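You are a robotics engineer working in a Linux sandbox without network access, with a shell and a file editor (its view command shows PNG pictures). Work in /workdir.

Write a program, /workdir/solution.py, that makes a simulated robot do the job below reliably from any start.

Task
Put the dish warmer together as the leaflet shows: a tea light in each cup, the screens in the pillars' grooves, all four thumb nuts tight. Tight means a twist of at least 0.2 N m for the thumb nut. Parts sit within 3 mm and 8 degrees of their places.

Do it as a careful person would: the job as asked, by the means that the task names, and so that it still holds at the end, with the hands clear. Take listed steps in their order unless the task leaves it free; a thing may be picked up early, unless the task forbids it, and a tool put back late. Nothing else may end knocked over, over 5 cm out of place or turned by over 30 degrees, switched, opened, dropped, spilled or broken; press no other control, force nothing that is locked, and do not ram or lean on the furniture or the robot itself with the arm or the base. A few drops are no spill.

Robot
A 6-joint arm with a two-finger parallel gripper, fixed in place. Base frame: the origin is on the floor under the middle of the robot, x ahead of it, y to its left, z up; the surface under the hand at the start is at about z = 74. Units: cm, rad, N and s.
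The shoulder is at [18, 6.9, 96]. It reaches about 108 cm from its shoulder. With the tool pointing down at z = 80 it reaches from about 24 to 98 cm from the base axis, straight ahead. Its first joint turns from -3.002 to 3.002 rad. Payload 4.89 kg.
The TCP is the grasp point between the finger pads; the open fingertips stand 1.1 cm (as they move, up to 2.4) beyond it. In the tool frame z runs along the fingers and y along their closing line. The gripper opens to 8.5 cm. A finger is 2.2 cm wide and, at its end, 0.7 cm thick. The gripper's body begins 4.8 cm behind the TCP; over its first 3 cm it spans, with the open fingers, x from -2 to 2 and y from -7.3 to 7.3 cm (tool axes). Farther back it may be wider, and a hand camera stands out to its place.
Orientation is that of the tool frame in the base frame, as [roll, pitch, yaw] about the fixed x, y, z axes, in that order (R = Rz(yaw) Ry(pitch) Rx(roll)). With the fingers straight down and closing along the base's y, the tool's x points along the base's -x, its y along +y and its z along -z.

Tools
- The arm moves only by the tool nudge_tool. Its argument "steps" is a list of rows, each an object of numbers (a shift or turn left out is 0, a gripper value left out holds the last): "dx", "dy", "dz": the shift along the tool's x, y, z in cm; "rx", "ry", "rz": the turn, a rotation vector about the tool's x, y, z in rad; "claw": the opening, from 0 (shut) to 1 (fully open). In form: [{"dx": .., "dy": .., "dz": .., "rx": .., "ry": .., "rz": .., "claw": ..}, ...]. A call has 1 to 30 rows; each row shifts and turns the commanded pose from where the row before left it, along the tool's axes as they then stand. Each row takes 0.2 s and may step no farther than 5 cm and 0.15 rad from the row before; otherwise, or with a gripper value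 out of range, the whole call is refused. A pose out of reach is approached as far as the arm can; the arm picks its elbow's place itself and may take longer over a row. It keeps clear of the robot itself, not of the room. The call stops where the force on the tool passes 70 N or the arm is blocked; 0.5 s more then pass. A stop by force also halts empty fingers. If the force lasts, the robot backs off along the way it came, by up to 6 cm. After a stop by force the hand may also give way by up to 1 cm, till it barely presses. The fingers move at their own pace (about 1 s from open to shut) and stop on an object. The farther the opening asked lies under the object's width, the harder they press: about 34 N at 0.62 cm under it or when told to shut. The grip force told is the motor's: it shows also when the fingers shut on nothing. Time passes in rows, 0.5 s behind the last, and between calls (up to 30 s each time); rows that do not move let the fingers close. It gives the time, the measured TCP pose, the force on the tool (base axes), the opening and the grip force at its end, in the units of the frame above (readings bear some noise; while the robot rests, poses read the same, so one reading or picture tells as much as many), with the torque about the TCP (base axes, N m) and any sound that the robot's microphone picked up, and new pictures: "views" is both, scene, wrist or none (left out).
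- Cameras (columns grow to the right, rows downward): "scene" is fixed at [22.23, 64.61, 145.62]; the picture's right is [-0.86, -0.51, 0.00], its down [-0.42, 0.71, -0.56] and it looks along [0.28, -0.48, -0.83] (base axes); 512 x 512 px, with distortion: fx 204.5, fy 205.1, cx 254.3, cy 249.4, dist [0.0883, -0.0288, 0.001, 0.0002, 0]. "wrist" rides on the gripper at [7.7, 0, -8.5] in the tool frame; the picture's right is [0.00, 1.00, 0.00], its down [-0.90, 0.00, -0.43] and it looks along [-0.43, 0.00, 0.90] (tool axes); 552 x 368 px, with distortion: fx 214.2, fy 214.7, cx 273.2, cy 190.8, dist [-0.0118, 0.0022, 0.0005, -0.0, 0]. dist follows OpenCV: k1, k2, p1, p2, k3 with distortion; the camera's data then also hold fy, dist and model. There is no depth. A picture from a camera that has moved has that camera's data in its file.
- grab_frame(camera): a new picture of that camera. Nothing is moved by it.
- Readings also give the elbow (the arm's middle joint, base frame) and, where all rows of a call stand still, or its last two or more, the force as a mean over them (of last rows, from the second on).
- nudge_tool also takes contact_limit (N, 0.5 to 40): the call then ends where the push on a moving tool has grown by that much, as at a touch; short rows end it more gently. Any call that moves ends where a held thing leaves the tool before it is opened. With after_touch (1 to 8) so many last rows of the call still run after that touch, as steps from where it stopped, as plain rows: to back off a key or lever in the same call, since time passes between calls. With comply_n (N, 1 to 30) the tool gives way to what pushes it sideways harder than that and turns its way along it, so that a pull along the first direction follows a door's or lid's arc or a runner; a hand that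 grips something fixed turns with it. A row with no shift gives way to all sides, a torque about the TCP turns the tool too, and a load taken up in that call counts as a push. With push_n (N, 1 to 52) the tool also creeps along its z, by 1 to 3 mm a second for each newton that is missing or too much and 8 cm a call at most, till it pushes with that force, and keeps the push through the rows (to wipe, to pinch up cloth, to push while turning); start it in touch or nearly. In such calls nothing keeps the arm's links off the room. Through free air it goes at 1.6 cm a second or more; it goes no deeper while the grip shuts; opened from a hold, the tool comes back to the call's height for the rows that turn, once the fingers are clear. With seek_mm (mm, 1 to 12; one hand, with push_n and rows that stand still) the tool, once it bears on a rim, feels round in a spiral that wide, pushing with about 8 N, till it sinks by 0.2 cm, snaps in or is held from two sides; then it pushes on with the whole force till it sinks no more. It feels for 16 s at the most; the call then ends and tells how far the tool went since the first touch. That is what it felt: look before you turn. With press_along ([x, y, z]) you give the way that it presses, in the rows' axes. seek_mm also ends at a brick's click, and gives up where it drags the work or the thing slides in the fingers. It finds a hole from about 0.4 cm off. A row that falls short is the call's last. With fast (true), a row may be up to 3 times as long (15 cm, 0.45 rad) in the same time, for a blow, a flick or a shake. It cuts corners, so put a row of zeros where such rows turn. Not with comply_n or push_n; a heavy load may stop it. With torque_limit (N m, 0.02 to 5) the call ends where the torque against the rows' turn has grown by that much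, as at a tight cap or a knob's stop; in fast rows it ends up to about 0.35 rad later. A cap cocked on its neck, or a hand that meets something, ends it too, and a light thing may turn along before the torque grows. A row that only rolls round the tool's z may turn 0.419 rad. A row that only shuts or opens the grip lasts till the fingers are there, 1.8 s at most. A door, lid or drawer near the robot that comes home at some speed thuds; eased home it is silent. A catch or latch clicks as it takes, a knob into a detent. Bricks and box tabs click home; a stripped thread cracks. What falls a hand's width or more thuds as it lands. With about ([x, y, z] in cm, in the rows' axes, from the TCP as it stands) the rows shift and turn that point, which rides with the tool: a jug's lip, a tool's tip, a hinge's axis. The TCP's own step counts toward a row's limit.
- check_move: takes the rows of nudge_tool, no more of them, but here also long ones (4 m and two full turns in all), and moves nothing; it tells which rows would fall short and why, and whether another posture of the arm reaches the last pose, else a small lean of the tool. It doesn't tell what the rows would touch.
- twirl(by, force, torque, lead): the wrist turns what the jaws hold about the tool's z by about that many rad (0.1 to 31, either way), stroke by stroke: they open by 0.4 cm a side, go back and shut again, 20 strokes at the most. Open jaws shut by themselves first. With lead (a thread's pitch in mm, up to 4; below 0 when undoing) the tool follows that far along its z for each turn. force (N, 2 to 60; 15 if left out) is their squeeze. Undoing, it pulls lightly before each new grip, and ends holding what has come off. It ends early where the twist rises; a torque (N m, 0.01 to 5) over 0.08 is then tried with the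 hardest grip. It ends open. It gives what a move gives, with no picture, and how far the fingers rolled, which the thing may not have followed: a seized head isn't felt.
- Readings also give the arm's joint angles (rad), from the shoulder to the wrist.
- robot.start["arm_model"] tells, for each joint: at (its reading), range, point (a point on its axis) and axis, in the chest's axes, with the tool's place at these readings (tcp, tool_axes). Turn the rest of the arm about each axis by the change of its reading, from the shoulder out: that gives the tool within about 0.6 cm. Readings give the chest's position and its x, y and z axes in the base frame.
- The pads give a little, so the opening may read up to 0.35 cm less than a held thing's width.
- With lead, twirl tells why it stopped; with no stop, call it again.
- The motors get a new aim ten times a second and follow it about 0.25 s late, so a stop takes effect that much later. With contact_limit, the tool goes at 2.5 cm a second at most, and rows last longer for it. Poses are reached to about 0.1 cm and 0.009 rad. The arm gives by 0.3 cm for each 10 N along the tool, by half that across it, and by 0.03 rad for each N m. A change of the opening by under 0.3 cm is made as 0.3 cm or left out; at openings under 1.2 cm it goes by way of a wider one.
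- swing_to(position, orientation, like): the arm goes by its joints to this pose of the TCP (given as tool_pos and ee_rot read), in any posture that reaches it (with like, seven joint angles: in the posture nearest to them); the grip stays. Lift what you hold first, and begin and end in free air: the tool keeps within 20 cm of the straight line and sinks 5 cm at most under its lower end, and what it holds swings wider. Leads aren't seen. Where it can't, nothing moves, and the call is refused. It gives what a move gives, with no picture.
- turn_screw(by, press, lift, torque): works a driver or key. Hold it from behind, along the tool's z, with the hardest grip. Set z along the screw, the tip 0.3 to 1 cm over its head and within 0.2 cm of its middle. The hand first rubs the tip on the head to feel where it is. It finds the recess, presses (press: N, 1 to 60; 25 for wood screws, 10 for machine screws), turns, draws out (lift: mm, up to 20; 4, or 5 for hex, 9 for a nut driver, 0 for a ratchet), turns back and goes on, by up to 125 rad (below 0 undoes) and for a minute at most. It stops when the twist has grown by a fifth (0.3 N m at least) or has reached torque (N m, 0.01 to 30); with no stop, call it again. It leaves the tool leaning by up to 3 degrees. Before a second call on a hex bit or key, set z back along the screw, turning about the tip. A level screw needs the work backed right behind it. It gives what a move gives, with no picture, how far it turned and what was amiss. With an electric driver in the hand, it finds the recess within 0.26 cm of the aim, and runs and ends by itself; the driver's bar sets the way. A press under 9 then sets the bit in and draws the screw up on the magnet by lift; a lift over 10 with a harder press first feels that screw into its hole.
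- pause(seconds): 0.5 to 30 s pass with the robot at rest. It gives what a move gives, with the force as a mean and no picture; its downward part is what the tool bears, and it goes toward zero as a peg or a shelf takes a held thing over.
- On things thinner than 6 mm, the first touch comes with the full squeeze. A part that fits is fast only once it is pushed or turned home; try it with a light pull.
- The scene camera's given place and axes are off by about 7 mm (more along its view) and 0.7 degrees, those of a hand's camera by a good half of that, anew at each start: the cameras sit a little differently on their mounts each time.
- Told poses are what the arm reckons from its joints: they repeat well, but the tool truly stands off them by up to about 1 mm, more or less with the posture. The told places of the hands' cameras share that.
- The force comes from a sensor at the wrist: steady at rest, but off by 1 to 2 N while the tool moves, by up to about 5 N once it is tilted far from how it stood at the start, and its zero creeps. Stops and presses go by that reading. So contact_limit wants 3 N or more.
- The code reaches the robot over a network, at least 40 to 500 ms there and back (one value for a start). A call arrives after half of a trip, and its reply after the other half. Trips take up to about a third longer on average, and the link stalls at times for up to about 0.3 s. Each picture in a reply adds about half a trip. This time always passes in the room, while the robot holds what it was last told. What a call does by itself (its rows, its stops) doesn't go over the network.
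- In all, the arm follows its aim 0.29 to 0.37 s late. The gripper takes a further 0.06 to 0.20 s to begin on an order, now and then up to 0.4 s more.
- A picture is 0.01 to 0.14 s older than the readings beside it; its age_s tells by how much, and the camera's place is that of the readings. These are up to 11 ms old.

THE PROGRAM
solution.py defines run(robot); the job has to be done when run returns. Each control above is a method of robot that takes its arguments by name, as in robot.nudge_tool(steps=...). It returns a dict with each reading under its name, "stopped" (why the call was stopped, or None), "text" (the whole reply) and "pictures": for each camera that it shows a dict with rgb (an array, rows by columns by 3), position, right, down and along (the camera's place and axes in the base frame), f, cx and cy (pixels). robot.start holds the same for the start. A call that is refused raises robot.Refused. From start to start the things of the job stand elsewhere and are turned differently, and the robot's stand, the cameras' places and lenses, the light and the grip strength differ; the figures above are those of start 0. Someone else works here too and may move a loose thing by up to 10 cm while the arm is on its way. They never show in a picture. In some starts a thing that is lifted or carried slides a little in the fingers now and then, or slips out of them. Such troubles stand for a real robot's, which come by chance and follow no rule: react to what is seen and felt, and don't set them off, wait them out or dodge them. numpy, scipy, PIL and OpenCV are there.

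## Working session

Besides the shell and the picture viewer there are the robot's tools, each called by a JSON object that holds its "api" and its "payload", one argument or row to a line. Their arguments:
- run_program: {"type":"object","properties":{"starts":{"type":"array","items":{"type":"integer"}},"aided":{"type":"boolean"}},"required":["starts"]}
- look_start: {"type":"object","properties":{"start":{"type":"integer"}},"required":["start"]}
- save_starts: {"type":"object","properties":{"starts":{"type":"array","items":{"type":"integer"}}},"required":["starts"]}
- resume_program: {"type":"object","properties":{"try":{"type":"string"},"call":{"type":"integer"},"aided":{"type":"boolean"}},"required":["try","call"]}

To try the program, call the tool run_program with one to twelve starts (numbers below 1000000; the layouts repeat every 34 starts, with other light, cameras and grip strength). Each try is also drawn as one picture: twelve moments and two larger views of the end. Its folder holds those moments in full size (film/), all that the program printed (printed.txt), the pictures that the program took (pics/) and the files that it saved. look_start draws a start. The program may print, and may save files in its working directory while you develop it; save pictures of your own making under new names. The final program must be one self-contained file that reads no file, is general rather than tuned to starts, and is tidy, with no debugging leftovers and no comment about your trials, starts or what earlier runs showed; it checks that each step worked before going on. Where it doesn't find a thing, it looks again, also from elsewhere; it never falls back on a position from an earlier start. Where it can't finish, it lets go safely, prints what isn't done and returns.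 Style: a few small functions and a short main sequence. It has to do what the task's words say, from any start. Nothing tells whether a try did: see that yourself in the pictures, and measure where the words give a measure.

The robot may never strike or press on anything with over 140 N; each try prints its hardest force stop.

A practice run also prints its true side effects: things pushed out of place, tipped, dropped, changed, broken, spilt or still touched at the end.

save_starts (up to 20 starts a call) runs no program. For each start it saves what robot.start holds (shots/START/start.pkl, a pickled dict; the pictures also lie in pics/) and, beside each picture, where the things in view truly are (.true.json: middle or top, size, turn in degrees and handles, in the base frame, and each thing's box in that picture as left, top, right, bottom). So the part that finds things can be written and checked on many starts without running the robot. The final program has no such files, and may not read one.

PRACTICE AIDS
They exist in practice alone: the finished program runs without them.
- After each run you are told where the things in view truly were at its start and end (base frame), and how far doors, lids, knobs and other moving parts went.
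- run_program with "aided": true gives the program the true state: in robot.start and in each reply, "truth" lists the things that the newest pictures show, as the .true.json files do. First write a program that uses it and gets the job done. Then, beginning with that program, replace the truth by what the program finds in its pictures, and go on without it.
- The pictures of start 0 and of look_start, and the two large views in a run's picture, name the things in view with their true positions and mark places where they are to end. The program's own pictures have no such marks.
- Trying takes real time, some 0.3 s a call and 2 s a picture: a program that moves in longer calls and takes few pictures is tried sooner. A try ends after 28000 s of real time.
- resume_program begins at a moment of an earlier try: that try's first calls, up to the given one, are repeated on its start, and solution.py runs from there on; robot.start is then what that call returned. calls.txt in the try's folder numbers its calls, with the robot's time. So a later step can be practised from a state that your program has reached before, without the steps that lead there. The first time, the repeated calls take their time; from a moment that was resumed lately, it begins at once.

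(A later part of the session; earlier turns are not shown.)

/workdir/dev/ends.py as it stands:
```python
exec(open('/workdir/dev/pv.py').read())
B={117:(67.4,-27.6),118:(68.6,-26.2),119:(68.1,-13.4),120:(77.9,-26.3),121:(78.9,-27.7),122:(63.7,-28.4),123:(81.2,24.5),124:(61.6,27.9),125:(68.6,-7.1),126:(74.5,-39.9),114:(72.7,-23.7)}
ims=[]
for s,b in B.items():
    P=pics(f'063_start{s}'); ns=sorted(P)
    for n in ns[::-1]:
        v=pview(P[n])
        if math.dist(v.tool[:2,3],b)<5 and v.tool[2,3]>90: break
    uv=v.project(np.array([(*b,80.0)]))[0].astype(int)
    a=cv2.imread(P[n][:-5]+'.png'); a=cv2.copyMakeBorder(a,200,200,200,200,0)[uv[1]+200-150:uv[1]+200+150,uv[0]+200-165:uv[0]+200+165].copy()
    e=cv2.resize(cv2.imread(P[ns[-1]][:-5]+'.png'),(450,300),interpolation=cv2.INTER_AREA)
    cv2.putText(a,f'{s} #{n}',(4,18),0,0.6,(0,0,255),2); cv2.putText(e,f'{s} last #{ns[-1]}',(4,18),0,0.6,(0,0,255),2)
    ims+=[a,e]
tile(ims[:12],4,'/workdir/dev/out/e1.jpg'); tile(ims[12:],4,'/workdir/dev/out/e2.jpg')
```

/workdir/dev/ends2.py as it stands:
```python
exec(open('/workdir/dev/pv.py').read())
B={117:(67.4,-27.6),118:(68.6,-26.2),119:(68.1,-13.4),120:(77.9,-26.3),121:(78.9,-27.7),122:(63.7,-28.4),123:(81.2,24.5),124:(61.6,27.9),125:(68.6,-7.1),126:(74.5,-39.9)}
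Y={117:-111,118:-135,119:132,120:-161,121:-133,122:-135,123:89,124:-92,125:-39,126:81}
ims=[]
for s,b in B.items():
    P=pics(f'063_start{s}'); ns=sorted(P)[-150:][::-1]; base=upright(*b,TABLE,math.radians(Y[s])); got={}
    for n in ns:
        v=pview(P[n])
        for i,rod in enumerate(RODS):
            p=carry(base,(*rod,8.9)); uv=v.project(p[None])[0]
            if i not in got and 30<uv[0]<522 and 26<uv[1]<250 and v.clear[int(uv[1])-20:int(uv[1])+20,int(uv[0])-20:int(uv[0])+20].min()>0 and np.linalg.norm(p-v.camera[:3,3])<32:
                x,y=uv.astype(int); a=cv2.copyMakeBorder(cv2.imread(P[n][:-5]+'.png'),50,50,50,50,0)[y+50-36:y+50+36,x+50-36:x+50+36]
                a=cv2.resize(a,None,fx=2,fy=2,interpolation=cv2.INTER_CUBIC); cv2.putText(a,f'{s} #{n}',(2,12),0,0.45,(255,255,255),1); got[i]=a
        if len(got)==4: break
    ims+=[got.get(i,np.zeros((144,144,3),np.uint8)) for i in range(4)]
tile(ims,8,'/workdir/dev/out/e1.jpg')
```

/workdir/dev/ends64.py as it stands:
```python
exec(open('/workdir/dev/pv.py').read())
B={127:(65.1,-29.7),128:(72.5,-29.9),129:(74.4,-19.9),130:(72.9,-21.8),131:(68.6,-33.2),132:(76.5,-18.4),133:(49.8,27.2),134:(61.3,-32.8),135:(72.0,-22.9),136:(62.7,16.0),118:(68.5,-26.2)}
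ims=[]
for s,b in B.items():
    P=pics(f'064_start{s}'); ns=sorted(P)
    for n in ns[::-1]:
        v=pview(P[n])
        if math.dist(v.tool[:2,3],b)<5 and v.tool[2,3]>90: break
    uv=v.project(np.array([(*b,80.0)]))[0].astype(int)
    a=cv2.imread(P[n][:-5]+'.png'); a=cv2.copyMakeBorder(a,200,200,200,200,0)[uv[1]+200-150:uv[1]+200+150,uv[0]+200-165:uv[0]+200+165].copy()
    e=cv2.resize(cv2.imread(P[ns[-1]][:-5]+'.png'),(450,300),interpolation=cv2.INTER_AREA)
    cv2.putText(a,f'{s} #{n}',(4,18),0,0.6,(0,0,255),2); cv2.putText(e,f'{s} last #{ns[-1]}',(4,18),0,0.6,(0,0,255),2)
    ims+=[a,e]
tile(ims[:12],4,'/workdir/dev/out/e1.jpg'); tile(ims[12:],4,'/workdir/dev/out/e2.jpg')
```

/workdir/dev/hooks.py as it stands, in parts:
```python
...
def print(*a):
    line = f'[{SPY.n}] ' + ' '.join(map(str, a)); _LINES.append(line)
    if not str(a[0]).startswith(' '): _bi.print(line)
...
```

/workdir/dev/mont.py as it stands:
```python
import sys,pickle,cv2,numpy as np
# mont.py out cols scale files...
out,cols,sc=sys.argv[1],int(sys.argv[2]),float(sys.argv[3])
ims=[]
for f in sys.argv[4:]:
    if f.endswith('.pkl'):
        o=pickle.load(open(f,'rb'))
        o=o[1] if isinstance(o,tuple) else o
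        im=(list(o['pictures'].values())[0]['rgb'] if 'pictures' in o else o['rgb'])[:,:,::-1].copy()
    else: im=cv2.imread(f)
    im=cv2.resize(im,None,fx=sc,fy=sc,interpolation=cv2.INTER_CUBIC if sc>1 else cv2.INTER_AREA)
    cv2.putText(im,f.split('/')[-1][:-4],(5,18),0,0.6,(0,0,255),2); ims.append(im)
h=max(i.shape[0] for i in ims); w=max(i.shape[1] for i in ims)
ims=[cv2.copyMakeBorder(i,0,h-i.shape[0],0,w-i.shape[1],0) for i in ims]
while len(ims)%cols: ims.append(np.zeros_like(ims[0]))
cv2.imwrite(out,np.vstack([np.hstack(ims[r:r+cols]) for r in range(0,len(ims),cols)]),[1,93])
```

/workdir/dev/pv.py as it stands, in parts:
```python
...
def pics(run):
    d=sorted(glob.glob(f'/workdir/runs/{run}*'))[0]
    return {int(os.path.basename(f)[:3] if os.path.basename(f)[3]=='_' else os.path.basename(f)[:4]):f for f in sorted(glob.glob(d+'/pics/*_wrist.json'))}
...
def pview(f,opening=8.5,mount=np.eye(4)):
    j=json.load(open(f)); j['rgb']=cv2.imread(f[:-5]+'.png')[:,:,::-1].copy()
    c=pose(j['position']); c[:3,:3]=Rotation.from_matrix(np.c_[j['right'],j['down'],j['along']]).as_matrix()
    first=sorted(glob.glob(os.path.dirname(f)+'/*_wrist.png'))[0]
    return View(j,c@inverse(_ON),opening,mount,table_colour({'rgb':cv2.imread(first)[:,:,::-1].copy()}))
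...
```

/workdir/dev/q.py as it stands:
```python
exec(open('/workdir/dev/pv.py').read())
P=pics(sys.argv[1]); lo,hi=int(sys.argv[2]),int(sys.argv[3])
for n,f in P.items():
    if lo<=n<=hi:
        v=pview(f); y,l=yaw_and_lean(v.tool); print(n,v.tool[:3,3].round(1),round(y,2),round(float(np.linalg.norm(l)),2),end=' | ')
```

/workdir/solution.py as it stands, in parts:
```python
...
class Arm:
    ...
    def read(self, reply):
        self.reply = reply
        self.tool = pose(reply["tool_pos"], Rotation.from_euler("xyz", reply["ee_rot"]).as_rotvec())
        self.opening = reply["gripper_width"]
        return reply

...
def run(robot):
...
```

{"api": "run_program", "payload": {
  "starts": [118,127,128,129,130,131,132,133,134,135,136]
}}

```text
start 118: the program ran to its end; ended at 1632 s after 465 calls; force stops 0; side effects: none; picture: runs/064_start118/film.png
truly, at the start (base frame, cm): warmer base middle [68.6, -26.2, 78.5], turned -135.0 degrees; candle cup middle [43.3, -23.4, 74.7], turned 46.0 degrees; tea light middle [52.5, -44.2, 74.9], turned -160.0 degrees; candle cup middle [41.4, -66.7, 74.7], turned 27.0 degrees; tea light middle [36.7, -37.7, 74.9], turned -177.0 degrees; candle cup middle [48.0, -34.1, 74.7], turned 60.0 degrees; tea light middle [29.4, -40.5, 74.9], turned 99.0 degrees; grooved pillar middle [76.4, -33.9, 77.1], turned 71.0 degrees; grooved pillar middle [42.5, -54.5, 77.1], turned -58.0 degrees; grooved pillar middle [57.4, -63.1, 77.1], turned -170.0 degrees; grooved pillar middle [71.0, -40.5, 77.1], turned 157.0 degrees; wind screen middle [87.0, -10.6, 76.9], turned -45.0 degrees; wind screen middle [83.4, -14.1, 76.9], turned -45.0 degrees; top grate middle [104.6, 3.0, 75.1], turned 177.0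 degrees; thumb nut middle [64.4, -11.5, 74.7], turned 164.0 degrees; thumb nut middle [60.5, -18.5, 74.7], turned -94.0 degrees
truly, at the end (base frame, cm): warmer base middle [68.5, -26.2, 78.5], turned -135.0 degrees; candle cup middle [63.8, -30.9, 75.9], turned -88.0 degrees; candle cup middle [73.3, -21.4, 75.9], turned 178.0 degrees; tea light middle [68.4, -26.2, 76.6], turned -115.0 degrees; candle cup middle [68.5, -26.2, 75.9], turned 135.0 degrees; tea light middle [63.9, -30.9, 76.6], turned 37.0 degrees; grooved pillar middle [56.8, -30.1, 78.3], turned 47.0 degrees; grooved pillar middle [72.6, -14.3, 78.3], turned -136.0 degrees; grooved pillar middle [64.6, -37.9, 78.3], turned 46.0 degrees; wind screen middle [64.6, -22.2, 77.5], turned 45.0 degrees; wind screen middle [72.4, -30.0, 77.5], turned 45.0 degrees; top grate middle [68.7, -26.2, 82.5], turned 45.0 degrees; thumb nut middle [56.5, -30.4, 82.6], turned 58.0 degrees; thumb nut middle [64.3, -38.2, 82.6], turned 77.0 degrees; thumb nut middle [72.8, -14.1, 82.6], turned -152.0 degrees; leaflet middle [93.6, -40.7, 87.3], turned -130.0 degrees
Trouble: the fingers shut to 0.0 cm on the thumb nut.
Trouble: the thumb nut does not meet the thread.
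Trouble: the thumb nut does not meet the thread.
The dish warmer is put together.

start 127: the program ran to its end; ended at 1510 s after 374 calls; force stops 0; side effects: none; picture: runs/064_start127/film.png
truly, at the start (base frame, cm): warmer base middle [65.1, -29.7, 78.5], turned -135.0 degrees; candle cup middle [60.1, -11.2, 74.7], turned 0.0 degrees; tea light middle [31.7, -64.1, 74.9], turned 32.0 degrees; candle cup middle [43.0, -59.5, 74.7], turned -11.0 degrees; tea light middle [79.0, -33.4, 74.9], turned -116.0 degrees; candle cup middle [47.3, -19.1, 74.7], turned -34.0 degrees; tea light middle [29.0, -37.7, 74.9], turned -113.0 degrees; grooved pillar middle [58.0, -62.2, 77.1], turned 52.0 degrees; grooved pillar middle [57.7, -70.1, 77.1], turned 93.0 degrees; grooved pillar middle [35.9, -52.5, 77.1], turned 23.0 degrees; grooved pillar middle [43.7, -39.0, 77.1], turned 135.0 degrees; wind screen middle [83.4, -14.1, 76.9], turned -45.0 degrees; wind screen middle [79.9, -17.6, 76.9], turned -45.0 degrees; top grate middle [96.4, -2.0, 75.1], turned 152.0 degrees; thumb nut middle [46.3, -45.6, 74.7], turned 94.0 degrees; thumb nut middle [52.9, -42.4, 74.7], turned -86.0 degrees
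truly, at the end (base frame, cm): warmer base middle [65.1, -29.7, 78.5], turned -135.0 degrees; candle cup middle [65.0, -29.7, 75.9], turned 45.0 degrees; tea light middle [64.9, -29.6, 76.6], turned 76.0 degrees; candle cup middle [60.3, -34.5, 75.9], turned -169.0 degrees; tea light middle [60.3, -34.5, 76.6], turned -173.0 degrees; grooved pillar middle [53.3, -33.6, 78.3], turned 47.0 degrees; grooved pillar middle [61.2, -41.5, 78.3], turned 45.0 degrees; grooved pillar middle [76.9, -25.8, 78.3], turned -132.0 degrees; grooved pillar middle [69.0, -17.9, 78.3], turned -135.0 degrees; wind screen middle [61.1, -25.7, 77.5], turned 45.0 degrees; wind screen middle [69.1, -33.6, 77.5], turned 45.0 degrees; top grate middle [65.1, -29.7, 82.5], turned 45.0 degrees; thumb nut middle [69.3, -17.7, 82.6], turned 159.0 degrees; thumb nut middle [77.1, -25.4, 82.6], turned -129.0 degrees; thumb nut middle [60.8, -41.7, 82.6], turned -161.0 degrees; thumb nut middle [53.1, -33.9, 82.6], turned 20.0 degrees
The dish warmer is put together.

start 128: the program ran to its end; ended at 1471 s after 408 calls; force stops 0; side effects: none; picture: runs/064_start128/film.png
truly, at the start (base frame, cm): warmer base middle [72.5, -29.9, 78.5], turned -135.0 degrees; candle cup middle [62.7, -69.0, 74.7], turned 59.0 degrees; tea light middle [52.6, -55.8, 74.9], turned 177.0 degrees; candle cup middle [31.2, -55.5, 74.7], turned -178.0 degrees; tea light middle [70.2, -52.0, 74.9], turned -130.0 degrees; candle cup middle [43.6, -23.4, 74.7], turned 78.0 degrees; tea light middle [54.8, -38.8, 74.9], turned 41.0 degrees; grooved pillar middle [48.5, -64.7, 77.1], turned -86.0 degrees; grooved pillar middle [87.0, -36.4, 77.1], turned -8.0 degrees; grooved pillar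 middle [43.6, -53.3, 77.1], turned 103.0 degrees; grooved pillar middle [43.4, -69.4, 77.1], turned 3.0 degrees; wind screen middle [90.5, -14.1, 76.9], turned -45.0 degrees; wind screen middle [87.0, -17.6, 76.9], turned -45.0 degrees; top grate middle [105.8, -6.4, 75.1], turned 148.0 degrees; thumb nut middle [80.9, -40.5, 74.7], turned -158.0 degrees; thumb nut middle [57.2, -18.6, 74.7], turned 62.0 degrees
truly, at the end (base frame, cm): warmer base middle [72.5, -29.9, 78.5], turned -135.0 degrees; tea light middle [72.6, -30.0, 76.6], turned -137.0 degrees; candle cup middle [72.5, -30.0, 75.9], turned -89.0 degrees; candle cup middle [67.8, -34.7, 75.9], turned -57.0 degrees; tea light middle [67.9, -34.7, 76.6], turned -36.0 degrees; grooved pillar middle [84.3, -26.0, 78.3], turned -134.0 degrees; grooved pillar middle [68.5, -41.7, 78.3], turned 45.0 degrees; grooved pillar middle [76.6, -18.2, 78.3], turned -135.0 degrees; grooved pillar middle [60.8, -33.9, 78.3], turned 45.0 degrees; wind screen middle [68.7, -26.0, 77.5], turned 45.0 degrees; wind screen middle [76.5, -33.9, 77.5], turned 45.0 degrees; top grate middle [72.5, -29.9, 82.5], turned 45.0 degrees; thumb nut middle [68.2, -41.9, 82.6], turned -45.0 degrees; thumb nut middle [76.8, -17.9, 82.6], turned 88.0 degrees; thumb nut middle [84.6, -25.7, 82.6], turned -99.0 degrees; thumb nut middle [60.5, -34.1, 82.6], turned -9.0 degrees
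Trouble: the fingers shut to 3.4 cm on the tea light.
The dish warmer is put together.

start 129: the program ran to its end; ended at 1460 s after 413 calls; force stops 0; side effects: none; picture: runs/064_start129/film.png
truly, at the start (base frame, cm): warmer base middle [74.5, -19.8, 78.5], turned -28.0 degrees; candle cup middle [59.5, -30.6, 74.7], turned -152.0 degrees; tea light middle [32.5, -29.8, 74.9], turned -13.0 degrees; candle cup middle [53.8, -55.2, 74.7], turned 143.0 degrees; tea light middle [41.3, -21.8, 74.9], turned -92.0 degrees; candle cup middle [38.3, -45.1, 74.7], turned 138.0 degrees; tea light middle [58.8, -49.6, 74.9], turned -34.0 degrees; grooved pillar middle [64.6, -51.5, 77.1], turned -27.0 degrees; grooved pillar middle [40.8, -35.6, 77.1], turned 173.0 degrees; grooved pillar middle [74.4, -46.6, 77.1], turned 92.0 degrees; grooved pillar middle [70.7, -40.7, 77.1], turned -107.0 degrees; wind screen middle [90.5, -7.1, 76.9], turned -45.0 degrees; wind screen middle [87.0, -10.6, 76.9], turned -45.0 degrees; top grate middle [104.3, 13.1, 75.1], turned 151.0 degrees; thumb nut middle [47.8, -41.2, 74.7], turned -80.0 degrees; thumb nut middle [66.8, -35.0, 74.7], turned -73.0 degrees
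truly, at the end (base frame, cm): warmer base middle [74.4, -19.9, 78.5], turned -28.0 degrees; candle cup middle [74.4, -19.9, 75.9], turned -179.0 degrees; tea light middle [80.3, -23.0, 76.6], turned -11.0 degrees; candle cup middle [68.4, -16.8, 75.9], turned 116.0 degrees; tea light middle [74.4, -19.9, 76.6], turned -30.0 degrees; candle cup middle [80.4, -23.0, 75.9], turned -174.0 degrees; tea light middle [68.5, -16.7, 76.6], turned 163.0 degrees; grooved pillar middle [81.7, -29.9, 78.3], turned 154.0 degrees; grooved pillar middle [62.0, -19.5, 78.3], turned -27.0 degrees; grooved pillar middle [86.8, -20.2, 78.3], turned 153.0 degrees; grooved pillar middle [67.1, -9.9, 78.3], turned -27.0 degrees; wind screen middle [71.8, -24.7, 77.5], turned -28.0 degrees; wind screen middle [77.0, -15.0, 77.5], turned -28.0 degrees; top grate middle [74.4, -19.9, 82.5], turned 152.0 degrees; thumb nut middle [61.7, -19.4, 82.6], turned 149.0 degrees; thumb nut middle [82.1, -30.1, 82.6], turned -147.0 degrees
Trouble: the thumb nut does not meet the thread.
Trouble: the thumb nut does not meet the thread.
The dish warmer is put together.

start 130: the program ran to its end; ended at 1446 s after 363 calls; force stops 0; side effects: none; picture: runs/064_start130/film.png
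truly, at the start (base frame, cm): warmer base middle [72.9, -21.8, 78.5], turned -136.0 degrees; candle cup middle [77.6, -36.1, 74.7], turned -37.0 degrees; tea light middle [60.4, -62.4, 74.9], turned -61.0 degrees; candle cup middle [44.4, -44.6, 74.7], turned -116.0 degrees; tea light middle [57.3, -19.2, 74.9], turned -70.0 degrees; candle cup middle [34.5, -40.8, 74.7], turned 76.0 degrees; tea light middle [37.7, -25.2, 74.9], turned -171.0 degrees; grooved pillar middle [83.6, -26.5, 77.1], turned -152.0 degrees; grooved pillar middle [66.7, -45.5, 77.1], turned 161.0 degrees; grooved pillar middle [72.3, -43.3, 77.1], turned -100.0 degrees; grooved pillar middle [50.7, -58.7, 77.1], turned -91.0 degrees; wind screen middle [90.5, -7.0, 76.9], turned -45.0 degrees; wind screen middle [87.0, -10.6, 76.9], turned -45.0 degrees; top grate middle [108.6, -0.6, 75.1], turned -95.0 degrees; thumb nut middle [62.9, -11.7, 74.7], turned -44.0 degrees; thumb nut middle [63.7, -40.1, 74.7], turned -85.0 degrees
truly, at the end (base frame, cm): warmer base middle [72.9, -21.8, 78.5], turned -136.0 degrees; candle cup middle [72.8, -21.7, 75.9], turned -28.0 degrees; tea light middle [72.8, -21.7, 76.6], turned -40.0 degrees; candle cup middle [67.9, -26.5, 75.9], turned -31.0 degrees; tea light middle [67.9, -26.5, 76.6], turned 111.0 degrees; grooved pillar middle [68.6, -33.4, 78.3], turned 45.0 degrees; grooved pillar middle [84.7, -18.1, 78.3], turned -136.0 degrees; grooved pillar middle [61.0, -25.5, 78.3], turned 45.0 degrees; grooved pillar middle [77.0, -10.1, 78.3], turned -138.0 degrees; wind screen middle [69.0, -17.7, 77.5], turned 44.0 degrees; wind screen middle [76.7, -25.7, 77.5], turned 43.0 degrees; top grate middle [72.9, -21.7, 82.5], turned -136.0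 degrees; thumb nut middle [85.0, -17.8, 82.6], turned -33.0 degrees; thumb nut middle [68.3, -33.7, 82.6], turned -119.0 degrees; thumb nut middle [60.7, -25.7, 82.6], turned -153.0 degrees; thumb nut middle [77.4, -9.8, 82.6], turned -125.0 degrees
Trouble: the fingers shut to 0.0 cm on the cup.
The dish warmer is put together.

start 131: the program ran to its end; ended at 1580 s after 385 calls; force stops 0; side effects: none; picture: runs/064_start131/film.png
truly, at the start (base frame, cm): warmer base middle [68.6, -33.2, 78.5], turned -135.0 degrees; candle cup middle [61.5, -69.7, 74.7], turned 20.0 degrees; tea light middle [37.1, -49.9, 74.9], turned 156.0 degrees; candle cup middle [66.3, -54.7, 74.7], turned 177.0 degrees; tea light middle [43.9, -36.6, 74.9], turned -155.0 degrees; candle cup middle [54.6, -55.3, 74.7], turned -117.0 degrees; tea light middle [46.0, -44.3, 74.9], turned -145.0 degrees; grooved pillar middle [86.5, -38.2, 77.1], turned -50.0 degrees; grooved pillar middle [73.9, -45.5, 77.1], turned -69.0 degrees; grooved pillar middle [37.0, -68.0, 77.1], turned 118.0 degrees; grooved pillar middle [36.1, -33.8, 77.1], turned 75.0 degrees; wind screen middle [87.0, -17.7, 76.9], turned -45.0 degrees; wind screen middle [83.4, -21.2, 76.9], turned -45.0 degrees; top grate middle [110.1, -17.5, 75.1], turned -58.0 degrees; thumb nut middle [56.1, -44.6, 74.7], turned -106.0 degrees; thumb nut middle [43.6, -52.1, 74.7], turned -59.0 degrees
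truly, at the end (base frame, cm): warmer base middle [68.6, -33.2, 78.5], turned -135.0 degrees; tea light middle [68.6, -33.2, 76.6], turned -161.0 degrees; candle cup middle [68.5, -33.2, 75.9], turned -138.0 degrees; tea light middle [63.9, -37.9, 76.6], turned 128.0 degrees; candle cup middle [63.8, -38.0, 75.9], turned 123.0 degrees; grooved pillar middle [64.6, -45.1, 78.3], turned 46.0 degrees; grooved pillar middle [56.8, -37.2, 78.3], turned 46.0 degrees; wind screen middle [64.7, -29.3, 77.5], turned 45.0 degrees; top grate middle [68.6, -33.3, 82.5], turned -135.0 degrees; thumb nut middle [64.3, -45.3, 82.6], turned 90.0 degrees; thumb nut middle [56.6, -37.5, 82.6], turned 167.0 degrees; leaflet middle [91.5, -55.2, 87.3], turned -133.0 degrees
Trouble: the fingers shut to 3.4 cm on the tea light.
The dish warmer is put together.

start 132: the program ran to its end; ended at 1834 s after 354 calls; force stops 0; side effects: none; picture: runs/064_start132/film.png
truly, at the start (base frame, cm): warmer base middle [76.5, -18.4, 78.5], turned -141.0 degrees; candle cup middle [49.5, -48.3, 74.7], turned -16.0 degrees; tea light middle [38.4, -42.5, 74.9], turned -45.0 degrees; candle cup middle [65.2, -4.6, 74.7], turned -13.0 degrees; tea light middle [57.4, -28.4, 74.9], turned -159.0 degrees; candle cup middle [40.2, -32.4, 74.7], turned 75.0 degrees; tea light middle [54.2, -6.7, 74.9], turned 140.0 degrees; grooved pillar middle [74.3, -39.6, 77.1], turned 17.0 degrees; grooved pillar middle [62.6, -44.4, 77.1], turned 41.0 degrees; grooved pillar middle [82.7, -29.8, 77.1], turned 83.0 degrees; grooved pillar middle [62.5, -34.7, 77.1], turned -180.0 degrees; wind screen middle [94.0, -3.5, 76.9], turned -45.0 degrees; wind screen middle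 [90.5, -7.1, 76.9], turned -45.0 degrees; top grate middle [108.8, 13.0, 75.1], turned -105.0 degrees; thumb nut middle [54.8, -40.3, 74.7], turned 47.0 degrees; thumb nut middle [57.9, -51.1, 74.7], turned -64.0 degrees
truly, at the end (base frame, cm): warmer base middle [76.5, -18.4, 78.5], turned -141.0 degrees; candle cup middle [81.8, -14.1, 75.9], turned 124.0 degrees; tea light middle [76.5, -18.3, 76.6], turned 24.0 degrees; candle cup middle [76.5, -18.4, 75.9], turned 26.0 degrees; tea light middle [81.7, -14.1, 76.6], turned -26.0 degrees; candle cup middle [71.2, -22.6, 75.9], turned -51.0 degrees; tea light middle [71.3, -22.6, 76.6], turned 25.0 degrees; grooved pillar middle [64.4, -21.1, 78.3], turned 39.0 degrees; grooved pillar middle [88.6, -15.7, 78.3], turned -137.0 degrees; grooved pillar middle [71.3, -29.6, 78.3], turned 39.0 degrees; grooved pillar middle [81.7, -7.1, 78.3], turned -138.0 degrees; wind screen middle [73.1, -14.1, 77.5], turned 38.0 degrees; wind screen middle [80.1, -22.7, 77.5], turned 39.0 degrees; top grate middle [76.5, -18.4, 82.5], turned -141.0 degrees; thumb nut middle [88.9, -15.4, 82.6], turned 83.0 degrees; thumb nut middle [64.1, -21.3, 82.6], turned -153.0 degrees
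Trouble: the fingers shut to 0.0 cm on the grate.
Trouble: the grate is not where it was seen.
The dish warmer is put together.

start 133: the program ran to its end; ended at 1633 s after 483 calls; force stops 0; side effects: none; picture: runs/064_start133/film.png
truly, at the start (base frame, cm): warmer base middle [49.8, 27.2, 78.5], turned -1.0 degrees; candle cup middle [73.5, -3.9, 74.7], turned 63.0 degrees; tea light middle [71.0, 16.6, 74.9], turned 49.0 degrees; candle cup middle [45.3, 13.0, 74.7], turned -123.0 degrees; tea light middle [63.7, 11.4, 74.9], turned -109.0 degrees; candle cup middle [66.4, 4.8, 74.7], turned 95.0 degrees; tea light middle [68.3, -15.6, 74.9], turned 83.0 degrees; grooved pillar middle [78.4, 13.8, 77.1], turned -47.0 degrees; grooved pillar middle [68.7, 32.7, 77.1], turned 80.0 degrees; grooved pillar middle [73.9, 28.6, 77.1], turned 96.0 degrees; grooved pillar middle [57.7, -4.9, 77.1], turned 59.0 degrees; wind screen middle [64.0, 49.0, 76.9], turned 0.0 degrees; wind screen middle [64.0, 44.0, 76.9], turned 0.0 degrees; top grate middle [70.3, 69.0, 75.1], turned -161.0 degrees; thumb nut middle [38.0, 13.8, 74.7], turned 10.0 degrees; thumb nut middle [39.5, -4.9, 74.7], turned 120.0 degrees
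truly, at the end (base frame, cm): warmer base middle [49.8, 27.2, 78.5], turned -1.0 degrees; candle cup middle [43.1, 27.3, 75.9], turned -148.0 degrees; tea light middle [43.2, 27.4, 76.6], turned -156.0 degrees; candle cup middle [56.6, 27.1, 75.9], turned -170.0 degrees; tea light middle [56.5, 27.1, 76.6], turned -155.0 degrees; candle cup middle [49.8, 27.2, 75.9], turned 123.0 degrees; tea light middle [49.7, 27.2, 76.6], turned 80.0 degrees; grooved pillar middle [61.1, 32.4, 78.3], turned 180.0 degrees; grooved pillar middle [38.8, 32.9, 78.3], turned -1.0 degrees; grooved pillar middle [60.8, 21.5, 78.3], turned 178.0 degrees; grooved pillar middle [38.6, 22.0, 78.3], turned -1.0 degrees; wind screen middle [49.7, 21.8, 77.5], turned -2.0 degrees; wind screen middle [49.9, 32.7, 77.5], turned -1.0 degrees; top grate middle [49.9, 27.3, 82.5], turned 179.0 degrees; thumb nut middle [61.5, 32.5, 82.6], turned 37.0 degrees; thumb nut middle [61.2, 21.5, 82.6], turned 74.0 degrees
Trouble: the thumb nut does not meet the thread.
Trouble: stopped in row 2: the held thing left the tool; the commanded pose is now the measured one.
The dish warmer is put together.

start 134: the program ran to its end; ended at 1514 s after 346 calls; force stops 0; side effects: none; picture: runs/064_start134/film.png
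truly, at the start (base frame, cm): warmer base middle [61.3, -32.8, 78.5], turned -134.0 degrees; candle cup middle [48.2, -25.4, 74.7], turned -116.0 degrees; tea light middle [48.2, -60.4, 74.9], turned -50.0 degrees; candle cup middle [47.9, -51.5, 74.7], turned 47.0 degrees; tea light middle [55.1, -67.0, 74.9], turned 170.0 degrees; candle cup middle [40.7, -65.0, 74.7], turned 68.0 degrees; tea light middle [25.0, -63.0, 74.9], turned -152.0 degrees; grooved pillar middle [36.3, -49.5, 77.1], turned 140.0 degrees; grooved pillar middle [53.7, -56.3, 77.1], turned -4.0 degrees; grooved pillar middle [17.0, -35.6, 77.1], turned 17.0 degrees; grooved pillar middle [60.0, -54.8, 77.1], turned 107.0 degrees; wind screen middle [79.9, -17.6, 76.9], turned -45.0 degrees; wind screen middle [76.4, -21.2, 76.9], turned -45.0 degrees; top grate middle [96.0, -7.3, 75.1], turned 148.0 degrees; thumb nut middle [26.8, -49.9, 74.7], turned 136.0 degrees; thumb nut middle [40.9, -23.4, 74.7], turned 3.0 degrees
truly, at the end (base frame, cm): warmer base middle [61.3, -32.8, 78.5], turned -134.0 degrees; candle cup middle [56.7, -37.7, 75.9], turned 109.0 degrees; tea light middle [61.3, -32.8, 76.6], turned -3.0 degrees; candle cup middle [61.3, -32.8, 75.9], turned 125.0 degrees; tea light middle [65.9, -27.9, 76.6], turned -128.0 degrees; candle cup middle [66.0, -27.9, 75.9], turned -142.0 degrees; tea light middle [56.7, -37.7, 76.6], turned 147.0 degrees; grooved pillar middle [49.6, -36.9, 78.3], turned 46.0 degrees; grooved pillar middle [65.2, -21.0, 78.3], turned -134.0 degrees; grooved pillar middle [57.5, -44.6, 78.3], turned 46.0 degrees; wind screen middle [57.4, -29.0, 77.5], turned 46.0 degrees; wind screen middle [65.3, -36.6, 77.5], turned 46.0 degrees;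 top grate middle [61.4, -32.8, 82.5], turned 46.0 degrees; thumb nut middle [49.4, -37.2, 82.6], turned 32.0 degrees; thumb nut middle [57.3, -44.9, 82.6], turned -100.0 degrees; leaflet middle [83.6, -56.6, 87.3], turned -140.0 degrees
The dish warmer is put together.

start 135: the program ran to its end; ended at 1477 s after 367 calls; force stops 0; side effects: none; picture: runs/064_start135/film.png
truly, at the start (base frame, cm): warmer base middle [72.0, -22.9, 78.5], turned -130.0 degrees; candle cup middle [61.8, -5.6, 74.7], turned -117.0 degrees; tea light middle [46.8, -18.4, 74.9], turned -142.0 degrees; candle cup middle [66.3, -57.0, 74.7], turned -116.0 degrees; tea light middle [49.8, -25.5, 74.9], turned -18.0 degrees; candle cup middle [56.7, -46.7, 74.7], turned -166.0 degrees; tea light middle [57.9, -35.2, 74.9], turned -41.0 degrees; grooved pillar middle [59.8, -60.7, 77.1], turned 90.0 degrees; grooved pillar middle [46.5, -46.2, 77.1], turned -144.0 degrees; grooved pillar middle [77.2, -42.0, 77.1], turned -73.0 degrees; grooved pillar middle [68.4, -45.3, 77.1], turned -94.0 degrees; wind screen middle [90.5, -7.1, 76.9], turned -45.0 degrees; wind screen middle [87.0, -10.6, 76.9], turned -45.0 degrees; top grate middle [110.5, 1.8, 75.1], turned 6.0 degrees; thumb nut middle [86.0, -30.2, 74.7], turned -28.0 degrees; thumb nut middle [32.3, -25.9, 74.7], turned -67.0 degrees
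truly, at the end (base frame, cm): warmer base middle [72.0, -22.9, 78.5], turned -130.0 degrees; candle cup middle [67.6, -28.1, 75.9], turned 98.0 degrees; tea light middle [67.6, -28.2, 76.6], turned 130.0 degrees; tea light middle [71.8, -23.0, 76.6], turned 19.0 degrees; candle cup middle [71.9, -22.9, 75.9], turned -86.0 degrees; grooved pillar middle [60.6, -27.9, 78.3], turned 51.0 degrees; grooved pillar middle [74.8, -10.9, 78.3], turned -129.0 degrees; grooved pillar middle [69.0, -35.0, 78.3], turned 50.0 degrees; grooved pillar middle [83.3, -18.0, 78.3], turned -129.0 degrees; wind screen middle [67.7, -19.4, 77.5], turned 50.0 degrees; wind screen middle [76.2, -26.5, 77.5], turned 50.0 degrees; top grate middle [72.0, -22.9, 82.5], turned -130.0 degrees; thumb nut middle [60.4, -28.2, 82.6], turned -94.0 degrees; thumb nut middle [68.8, -35.3, 82.6], turned -52.0 degrees; thumb nut middle [75.1, -10.6, 82.6], turned 12.0 degrees; thumb nut middle [83.6, -17.6, 82.6], turned 160.0 degrees
The dish warmer is put together.

start 136: the program ran to its end; ended at 1553 s after 329 calls; force stops 0; side effects: none; picture: runs/064_start136/film.png
truly, at the start (base frame, cm): warmer base middle [62.7, 16.0, 78.5], turned -92.0 degrees; candle cup middle [65.0, -24.1, 74.7], turned 19.0 degrees; tea light middle [42.8, 9.6, 74.9], turned -47.0 degrees; candle cup middle [37.7, -1.5, 74.7], turned -35.0 degrees; tea light middle [72.9, -7.0, 74.9], turned 76.0 degrees; candle cup middle [63.1, -8.7, 74.7], turned -75.0 degrees; tea light middle [74.7, 14.2, 74.9], turned -11.0 degrees; grooved pillar middle [75.4, 27.7, 77.1], turned -52.0 degrees; grooved pillar middle [44.2, -11.9, 77.1], turned -35.0 degrees; grooved pillar middle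 [46.8, -20.2, 77.1], turned -70.0 degrees; grooved pillar middle [54.1, -7.9, 77.1], turned 73.0 degrees; wind screen middle [64.0, 44.0, 76.9], turned 0.0 degrees; wind screen middle [64.0, 39.0, 76.9], turned 0.0 degrees; top grate middle [49.9, 60.4, 75.1], turned 9.0 degrees; thumb nut middle [48.8, 16.8, 74.7], turned 85.0 degrees; thumb nut middle [75.8, 3.6, 74.7], turned 165.0 degrees
truly, at the end (base frame, cm): warmer base middle [62.7, 16.0, 78.5], turned -92.0 degrees; candle cup middle [62.6, 15.9, 75.9], turned 106.0 degrees; tea light middle [62.5, 9.3, 76.6], turned -138.0 degrees; candle cup middle [63.0, 22.7, 75.9], turned 69.0 degrees; tea light middle [62.7, 15.9, 76.6], turned 106.0 degrees; candle cup middle [62.5, 9.2, 75.9], turned 177.0 degrees; tea light middle [63.1, 22.6, 76.6], turned 31.0 degrees; grooved pillar middle [67.7, 4.6, 78.3], turned 87.0 degrees; grooved pillar middle [57.6, 27.4, 78.3], turned -92.0 degrees; grooved pillar middle [68.7, 26.9, 78.3], turned -91.0 degrees; grooved pillar middle [56.7, 5.1, 78.3], turned 87.0 degrees; wind screen middle [57.2, 16.3, 77.5], turned 88.0 degrees; wind screen middle [68.3, 15.8, 77.5], turned 87.0 degrees; top grate middle [62.7, 15.9, 82.5], turned -92.0 degrees; thumb nut middle [57.7, 27.7, 82.6], turned 146.0 degrees; thumb nut middle [67.7, 4.2, 82.6], turned -102.0 degrees
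The dish warmer is put together.
```

```bash
cd /workdir; cat dev/src_064/*.py | cmp - solution.py && cmp solution.py runs/064_start136/solution.py && echo same_as_run
NB='B={127:(65.1,-29.7),128:(72.5,-29.9),129:(74.4,-19.9),130:(72.9,-21.8),131:(68.6,-33.2),132:(76.5,-18.4),133:(49.8,27.2),134:(61.3,-32.8),135:(72.0,-22.9),136:(62.7,16.0),118:(68.5,-26.2)}'
NY='Y={127:-135,128:-135,129:-28,130:-136,131:-135,132:-141,133:-1,134:-134,135:-130,136:-92,118:-135}'
sed -e "s/^B=.*/$NB/" -e 's/063_/064_/' dev/ends.py > dev/ends64.py
sed -e "s/^B=.*/$NB/" -e "s/^Y=.*/$NY/" -e 's/063_/064_/' -e 's/e1.jpg/e3.jpg/' dev/ends2.py > dev/ends64b.py
python dev/ends64.py; python dev/ends64b.py
for s in 118 127 128 129 130 131 132 133 134 135 136; do echo -n "$s: "; grep twirl runs/064_start$s/calls.txt | awk '{printf "%s ",$1}'; echo; done; grep pause runs/064_start1*/calls.txt; python dev/q.py 064_start133 300 560
```

```text
same_as_run
118: 381 382 383 422 423 424 441 442 443 460 461 462 
127: 300 301 302 331 332 333 350 351 352 369 370 371 
128: 326 327 328 345 346 347 382 383 384 403 404 405 
129: 289 290 291 369 370 371 389 390 391 408 409 410 
130: 292 293 294 311 312 313 339 340 341 358 359 360 
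131: 317 318 319 336 337 338 355 356 357 380 381 382 
132: 288 289 290 307 308 309 310 311 312 313 330 331 332 349 350 351 
133: 361 362 363 422 423 424 449 450 451 478 479 480 
134: 271 272 273 290 291 292 293 319 320 321 341 342 343 
135: 305 306 307 324 325 326 343 344 345 362 363 364 
136: 262 263 264 265 282 283 284 304 305 306 323 324 325 326 
runs/064_start133/calls.txt:340 697.5 s pause
313 [47.8 21.8 87.8] -0.03 0.0 | 314 [50.3 19.9 93.9] -1.33 0.0 | 315 [41.1 23.8 90.1] 0.59 0.0 | 316 [41.  35.2 90.1] 0.79 0.0 | 317 [63.8 22.7 90. ] 0.37 0.0 | 318 [63.7 34.1 90. ] 0.53 0.0 | 320 [65.9 62.2 84.5] 1.9 0.0 | 323 [65.8 61.8 77.4] 1.9 0.0 | 327 [59.6 55.3 84.4] 1.9 0.0 | 328 [64.3 62.7 84. ] 1.9 0.0 | 331 [64.4 62.7 77. ] 1.9 0.0 | 334 [50.  30.3 91.9] 1.55 0.0 | 335 [49.9 27.3 88.5] 1.55 0.0 | 342 [49.9 27.4 91.4] 1.55 0.0 | 343 [52.  27.8 97.2] 0.25 0.0 | 346 [53.8  4.  83.8] -0.26 0.0 | 349 [53.8  4.  76.8] -0.26 0.0 | 352 [47.8 25.2 91.8] -2.37 0.0 | 353 [38.3 22.1 88.4] -2.37 0.0 | 373 [38.3 22.2 85.6] -2.37 0.0 | 376 [53.8  4.  82.8] -0.26 0.0 | 379 [53.8  4.  83.6] -0.26 0.0 | 380 [56.7  3.2 94. ] -0.26 0.0 | 381 [ 52.5  28.9 101.1] 0.55 0.0 | 383 [54.1  4.  83.9] -0.26 0.01 | 387 [54.1  4.  76.9] -0.27 0.01 | 391 [54.   4.  86.9] -0.27 0.01 | 392 [56.9  3.3 94. ] -0.27 0.0 | 393 [ 52.6  28.8 101. ] 0.56 0.01 | 395 [56.3  6.5 83.8] 0.78 0.0 | 398 [ 76.8 -17.6  83.8] 0.52 0.0 | 401 [ 76.7 -17.5  76.8] 0.52 0.0 | 404 [47.8 25.1 91.8] -2.38 0.0 | 406 [38.4 22.  88.4] -2.38 0.0 | 410 [38.2 22.  85.4] -2.38 0.0 | 418 [38.4 22.1 91.8] 0.19 0.02 | 419 [37.5 20.2 91.7] -2.01 0.0 | 421 [57.9  0.8 81.6] -1.3 0.79 | 422 [59.3  1.4 81.6] -1.04 0.79 | 423 [60.5  2.3 81.6] -0.78 0.78 | 426 [57.   5.8 76.7] -0.78 0.78 | 427 [61.2 -2.2 82.4] -0.78 0.79 | 430 [57.7  1.3 81.4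] -0.78 0.79 | 433 [67.1 -8.1 81.6] -0.78 0.78 | 434 [67.1 -8.1 81.6] -0.79 0.78 | 438 [63.7 -4.5 76.7] -0.79 0.78 | 439 [61.  -2.1 82.3] -0.79 0.79 | 442 [57.5  1.4 81.4] -0.79 0.79 | 443 [62.  -3.1 83.9] -0.79 0.0 | 446 [61.9 -3.2 76.8] -0.79 0.01 | 449 [47.8 29.4 91.8] 2.33 0.0 | 450 [38.6 33.  88.4] 2.33 0.01 | 476 [38.5 33.1 85.3] 2.33 0.01 | 483 [38.5 32.9 91.9] -0.16 0.01 | 484 [37.6 34.8 91.7] 2.04 0.0 | 486 [41.8 -4.8 83.6] 0.0 0.26 | 489 [40.  -4.8 76.8] 0.0 0.26 | 490 [47.1 -8.4 82.7] -1.57 0.26 | 493 [ 47.1 -10.2  83.5] -1.57 0.26 | 494 [47.  -8.  83.8] -1.31 0.01 | 498 [47.2 -7.9 76.8] -1.31 0.0 | 501 [52.9 26.4 91.8] -0.28 0.01 | 502 [61.4 21.4 88.4] -0.29 0.0 | 506 [61.3 21.5 85.4] -0.28 0.0 | 513 [61.3 21.5 91.9] 0.46 0.02 | 514 [62.7 20.  91.7] -0.84 0.0 | 516 [41.1 10.9 82.9] -0.79 0.52 | 519 [38.6 13.3 76.8] -0.79 0.52 | 522 [48.  -2.7 82.8] -1.57 0.52 | 525 [48.  -6.2 82.8] -1.57 0.52 | 526 [48.1 -2.  83.8] -1.05 0.0 | 529 [48.1 -2.  76.9] -1.05 0.0 | 532 [52.6 28.7 91.8] 0.5 0.0 | 533 [61.5 32.5 88.4] 0.5 0.0 | 537 [61.5 32.5 85.5] 0.5 0.0 | 544 [61.4 32.4 92. ] 0.31 0.02 | 545 [61.4 34.5 91.7] 1.61 0.0 | 
```

View /workdir/dev/out/e1.jpg

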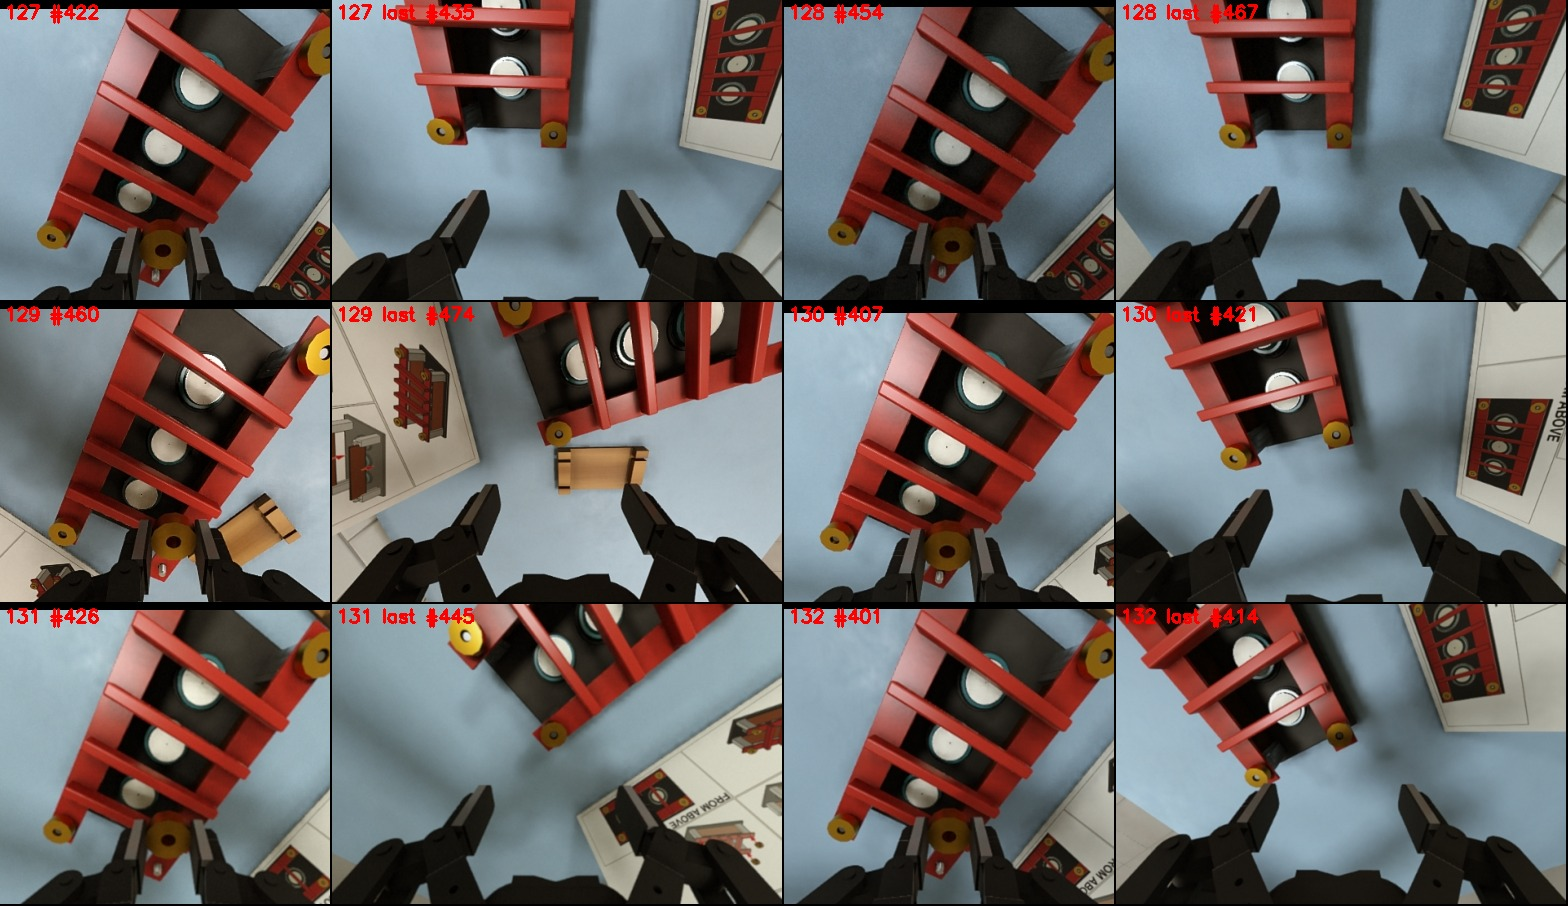

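View /workdir/dev/out/e2.jpg

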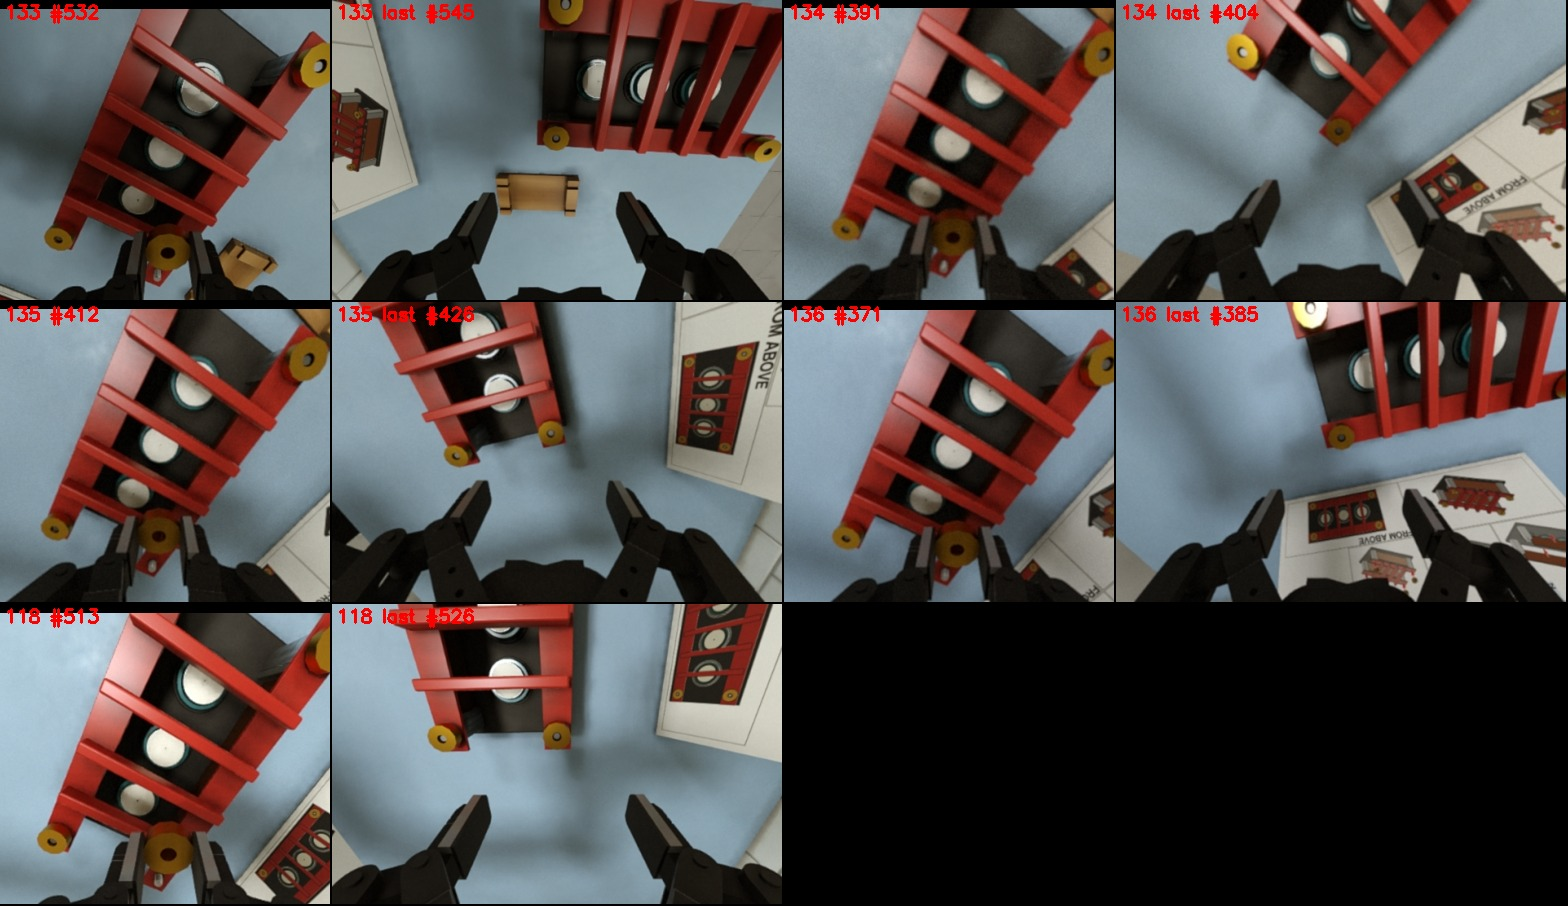

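View /workdir/dev/out/e3.jpg

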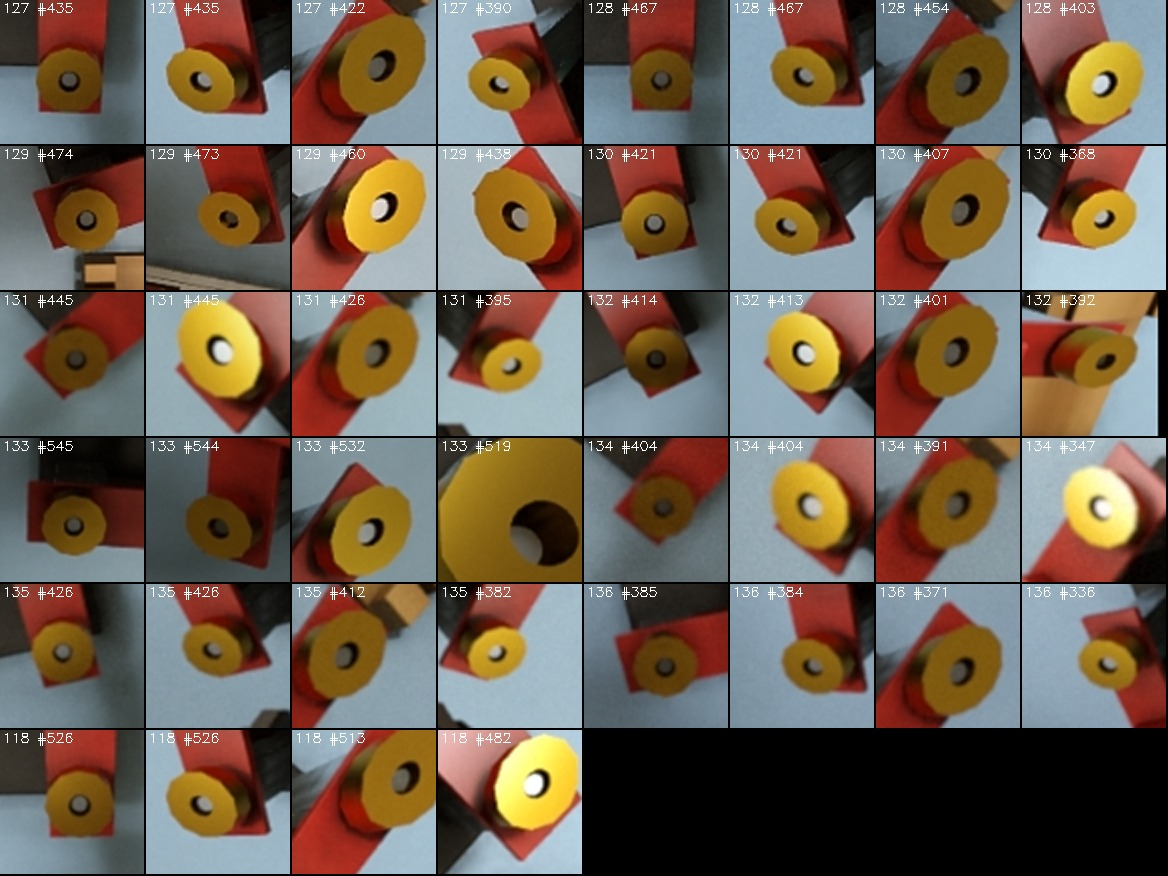

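```bash
cd /workdir && cat > dev/t131.py <<'EOF'
exec(open('/workdir/dev/pv.py').read())
P=pics('064_start131'); out=[]
for n in sorted(P):
    v=pview(P[n])
    if 230<n<335 and v.tool[2,3]>93 or 230<n<335 and abs(v.tool[2,3]-90)<0.3: out.append(n)
print(out)
Q=pics('064_start133')
import subprocess
subprocess.run(['python','dev/mont.py','dev/out/m.jpg','4','0.62']+[P[n][:-5]+'.png' for n in out[-6:]]+[Q[n][:-5]+'.png' for n in (387,392)])
EOF
python dev/t131.py; rm -rf __pycache__; grep -nE "open\(|pickle|truth|imwrite|imread|#.*(start|trial|run )|print\(" solution.py; grep -n "^import\|^from" solution.py; ls; wc -l solution.py
```

```text
[232, 289, 298, 319, 320, 321, 322, 323]
632:def footprint(thing):
654:        inside = footprint(thing)
719:    inside = footprint(thing)
1906:        print(f"Trouble: {trouble}.")
1928:    print("Not in place: " + ", ".join(left) if left else "The dish warmer is put together.")
6:import itertools
7:import math
9:import cv2
10:import numpy as np
11:from scipy.spatial.transform import Rotation
dev
pics
runs
shots
solution.py
start0
1928 solution.py
```

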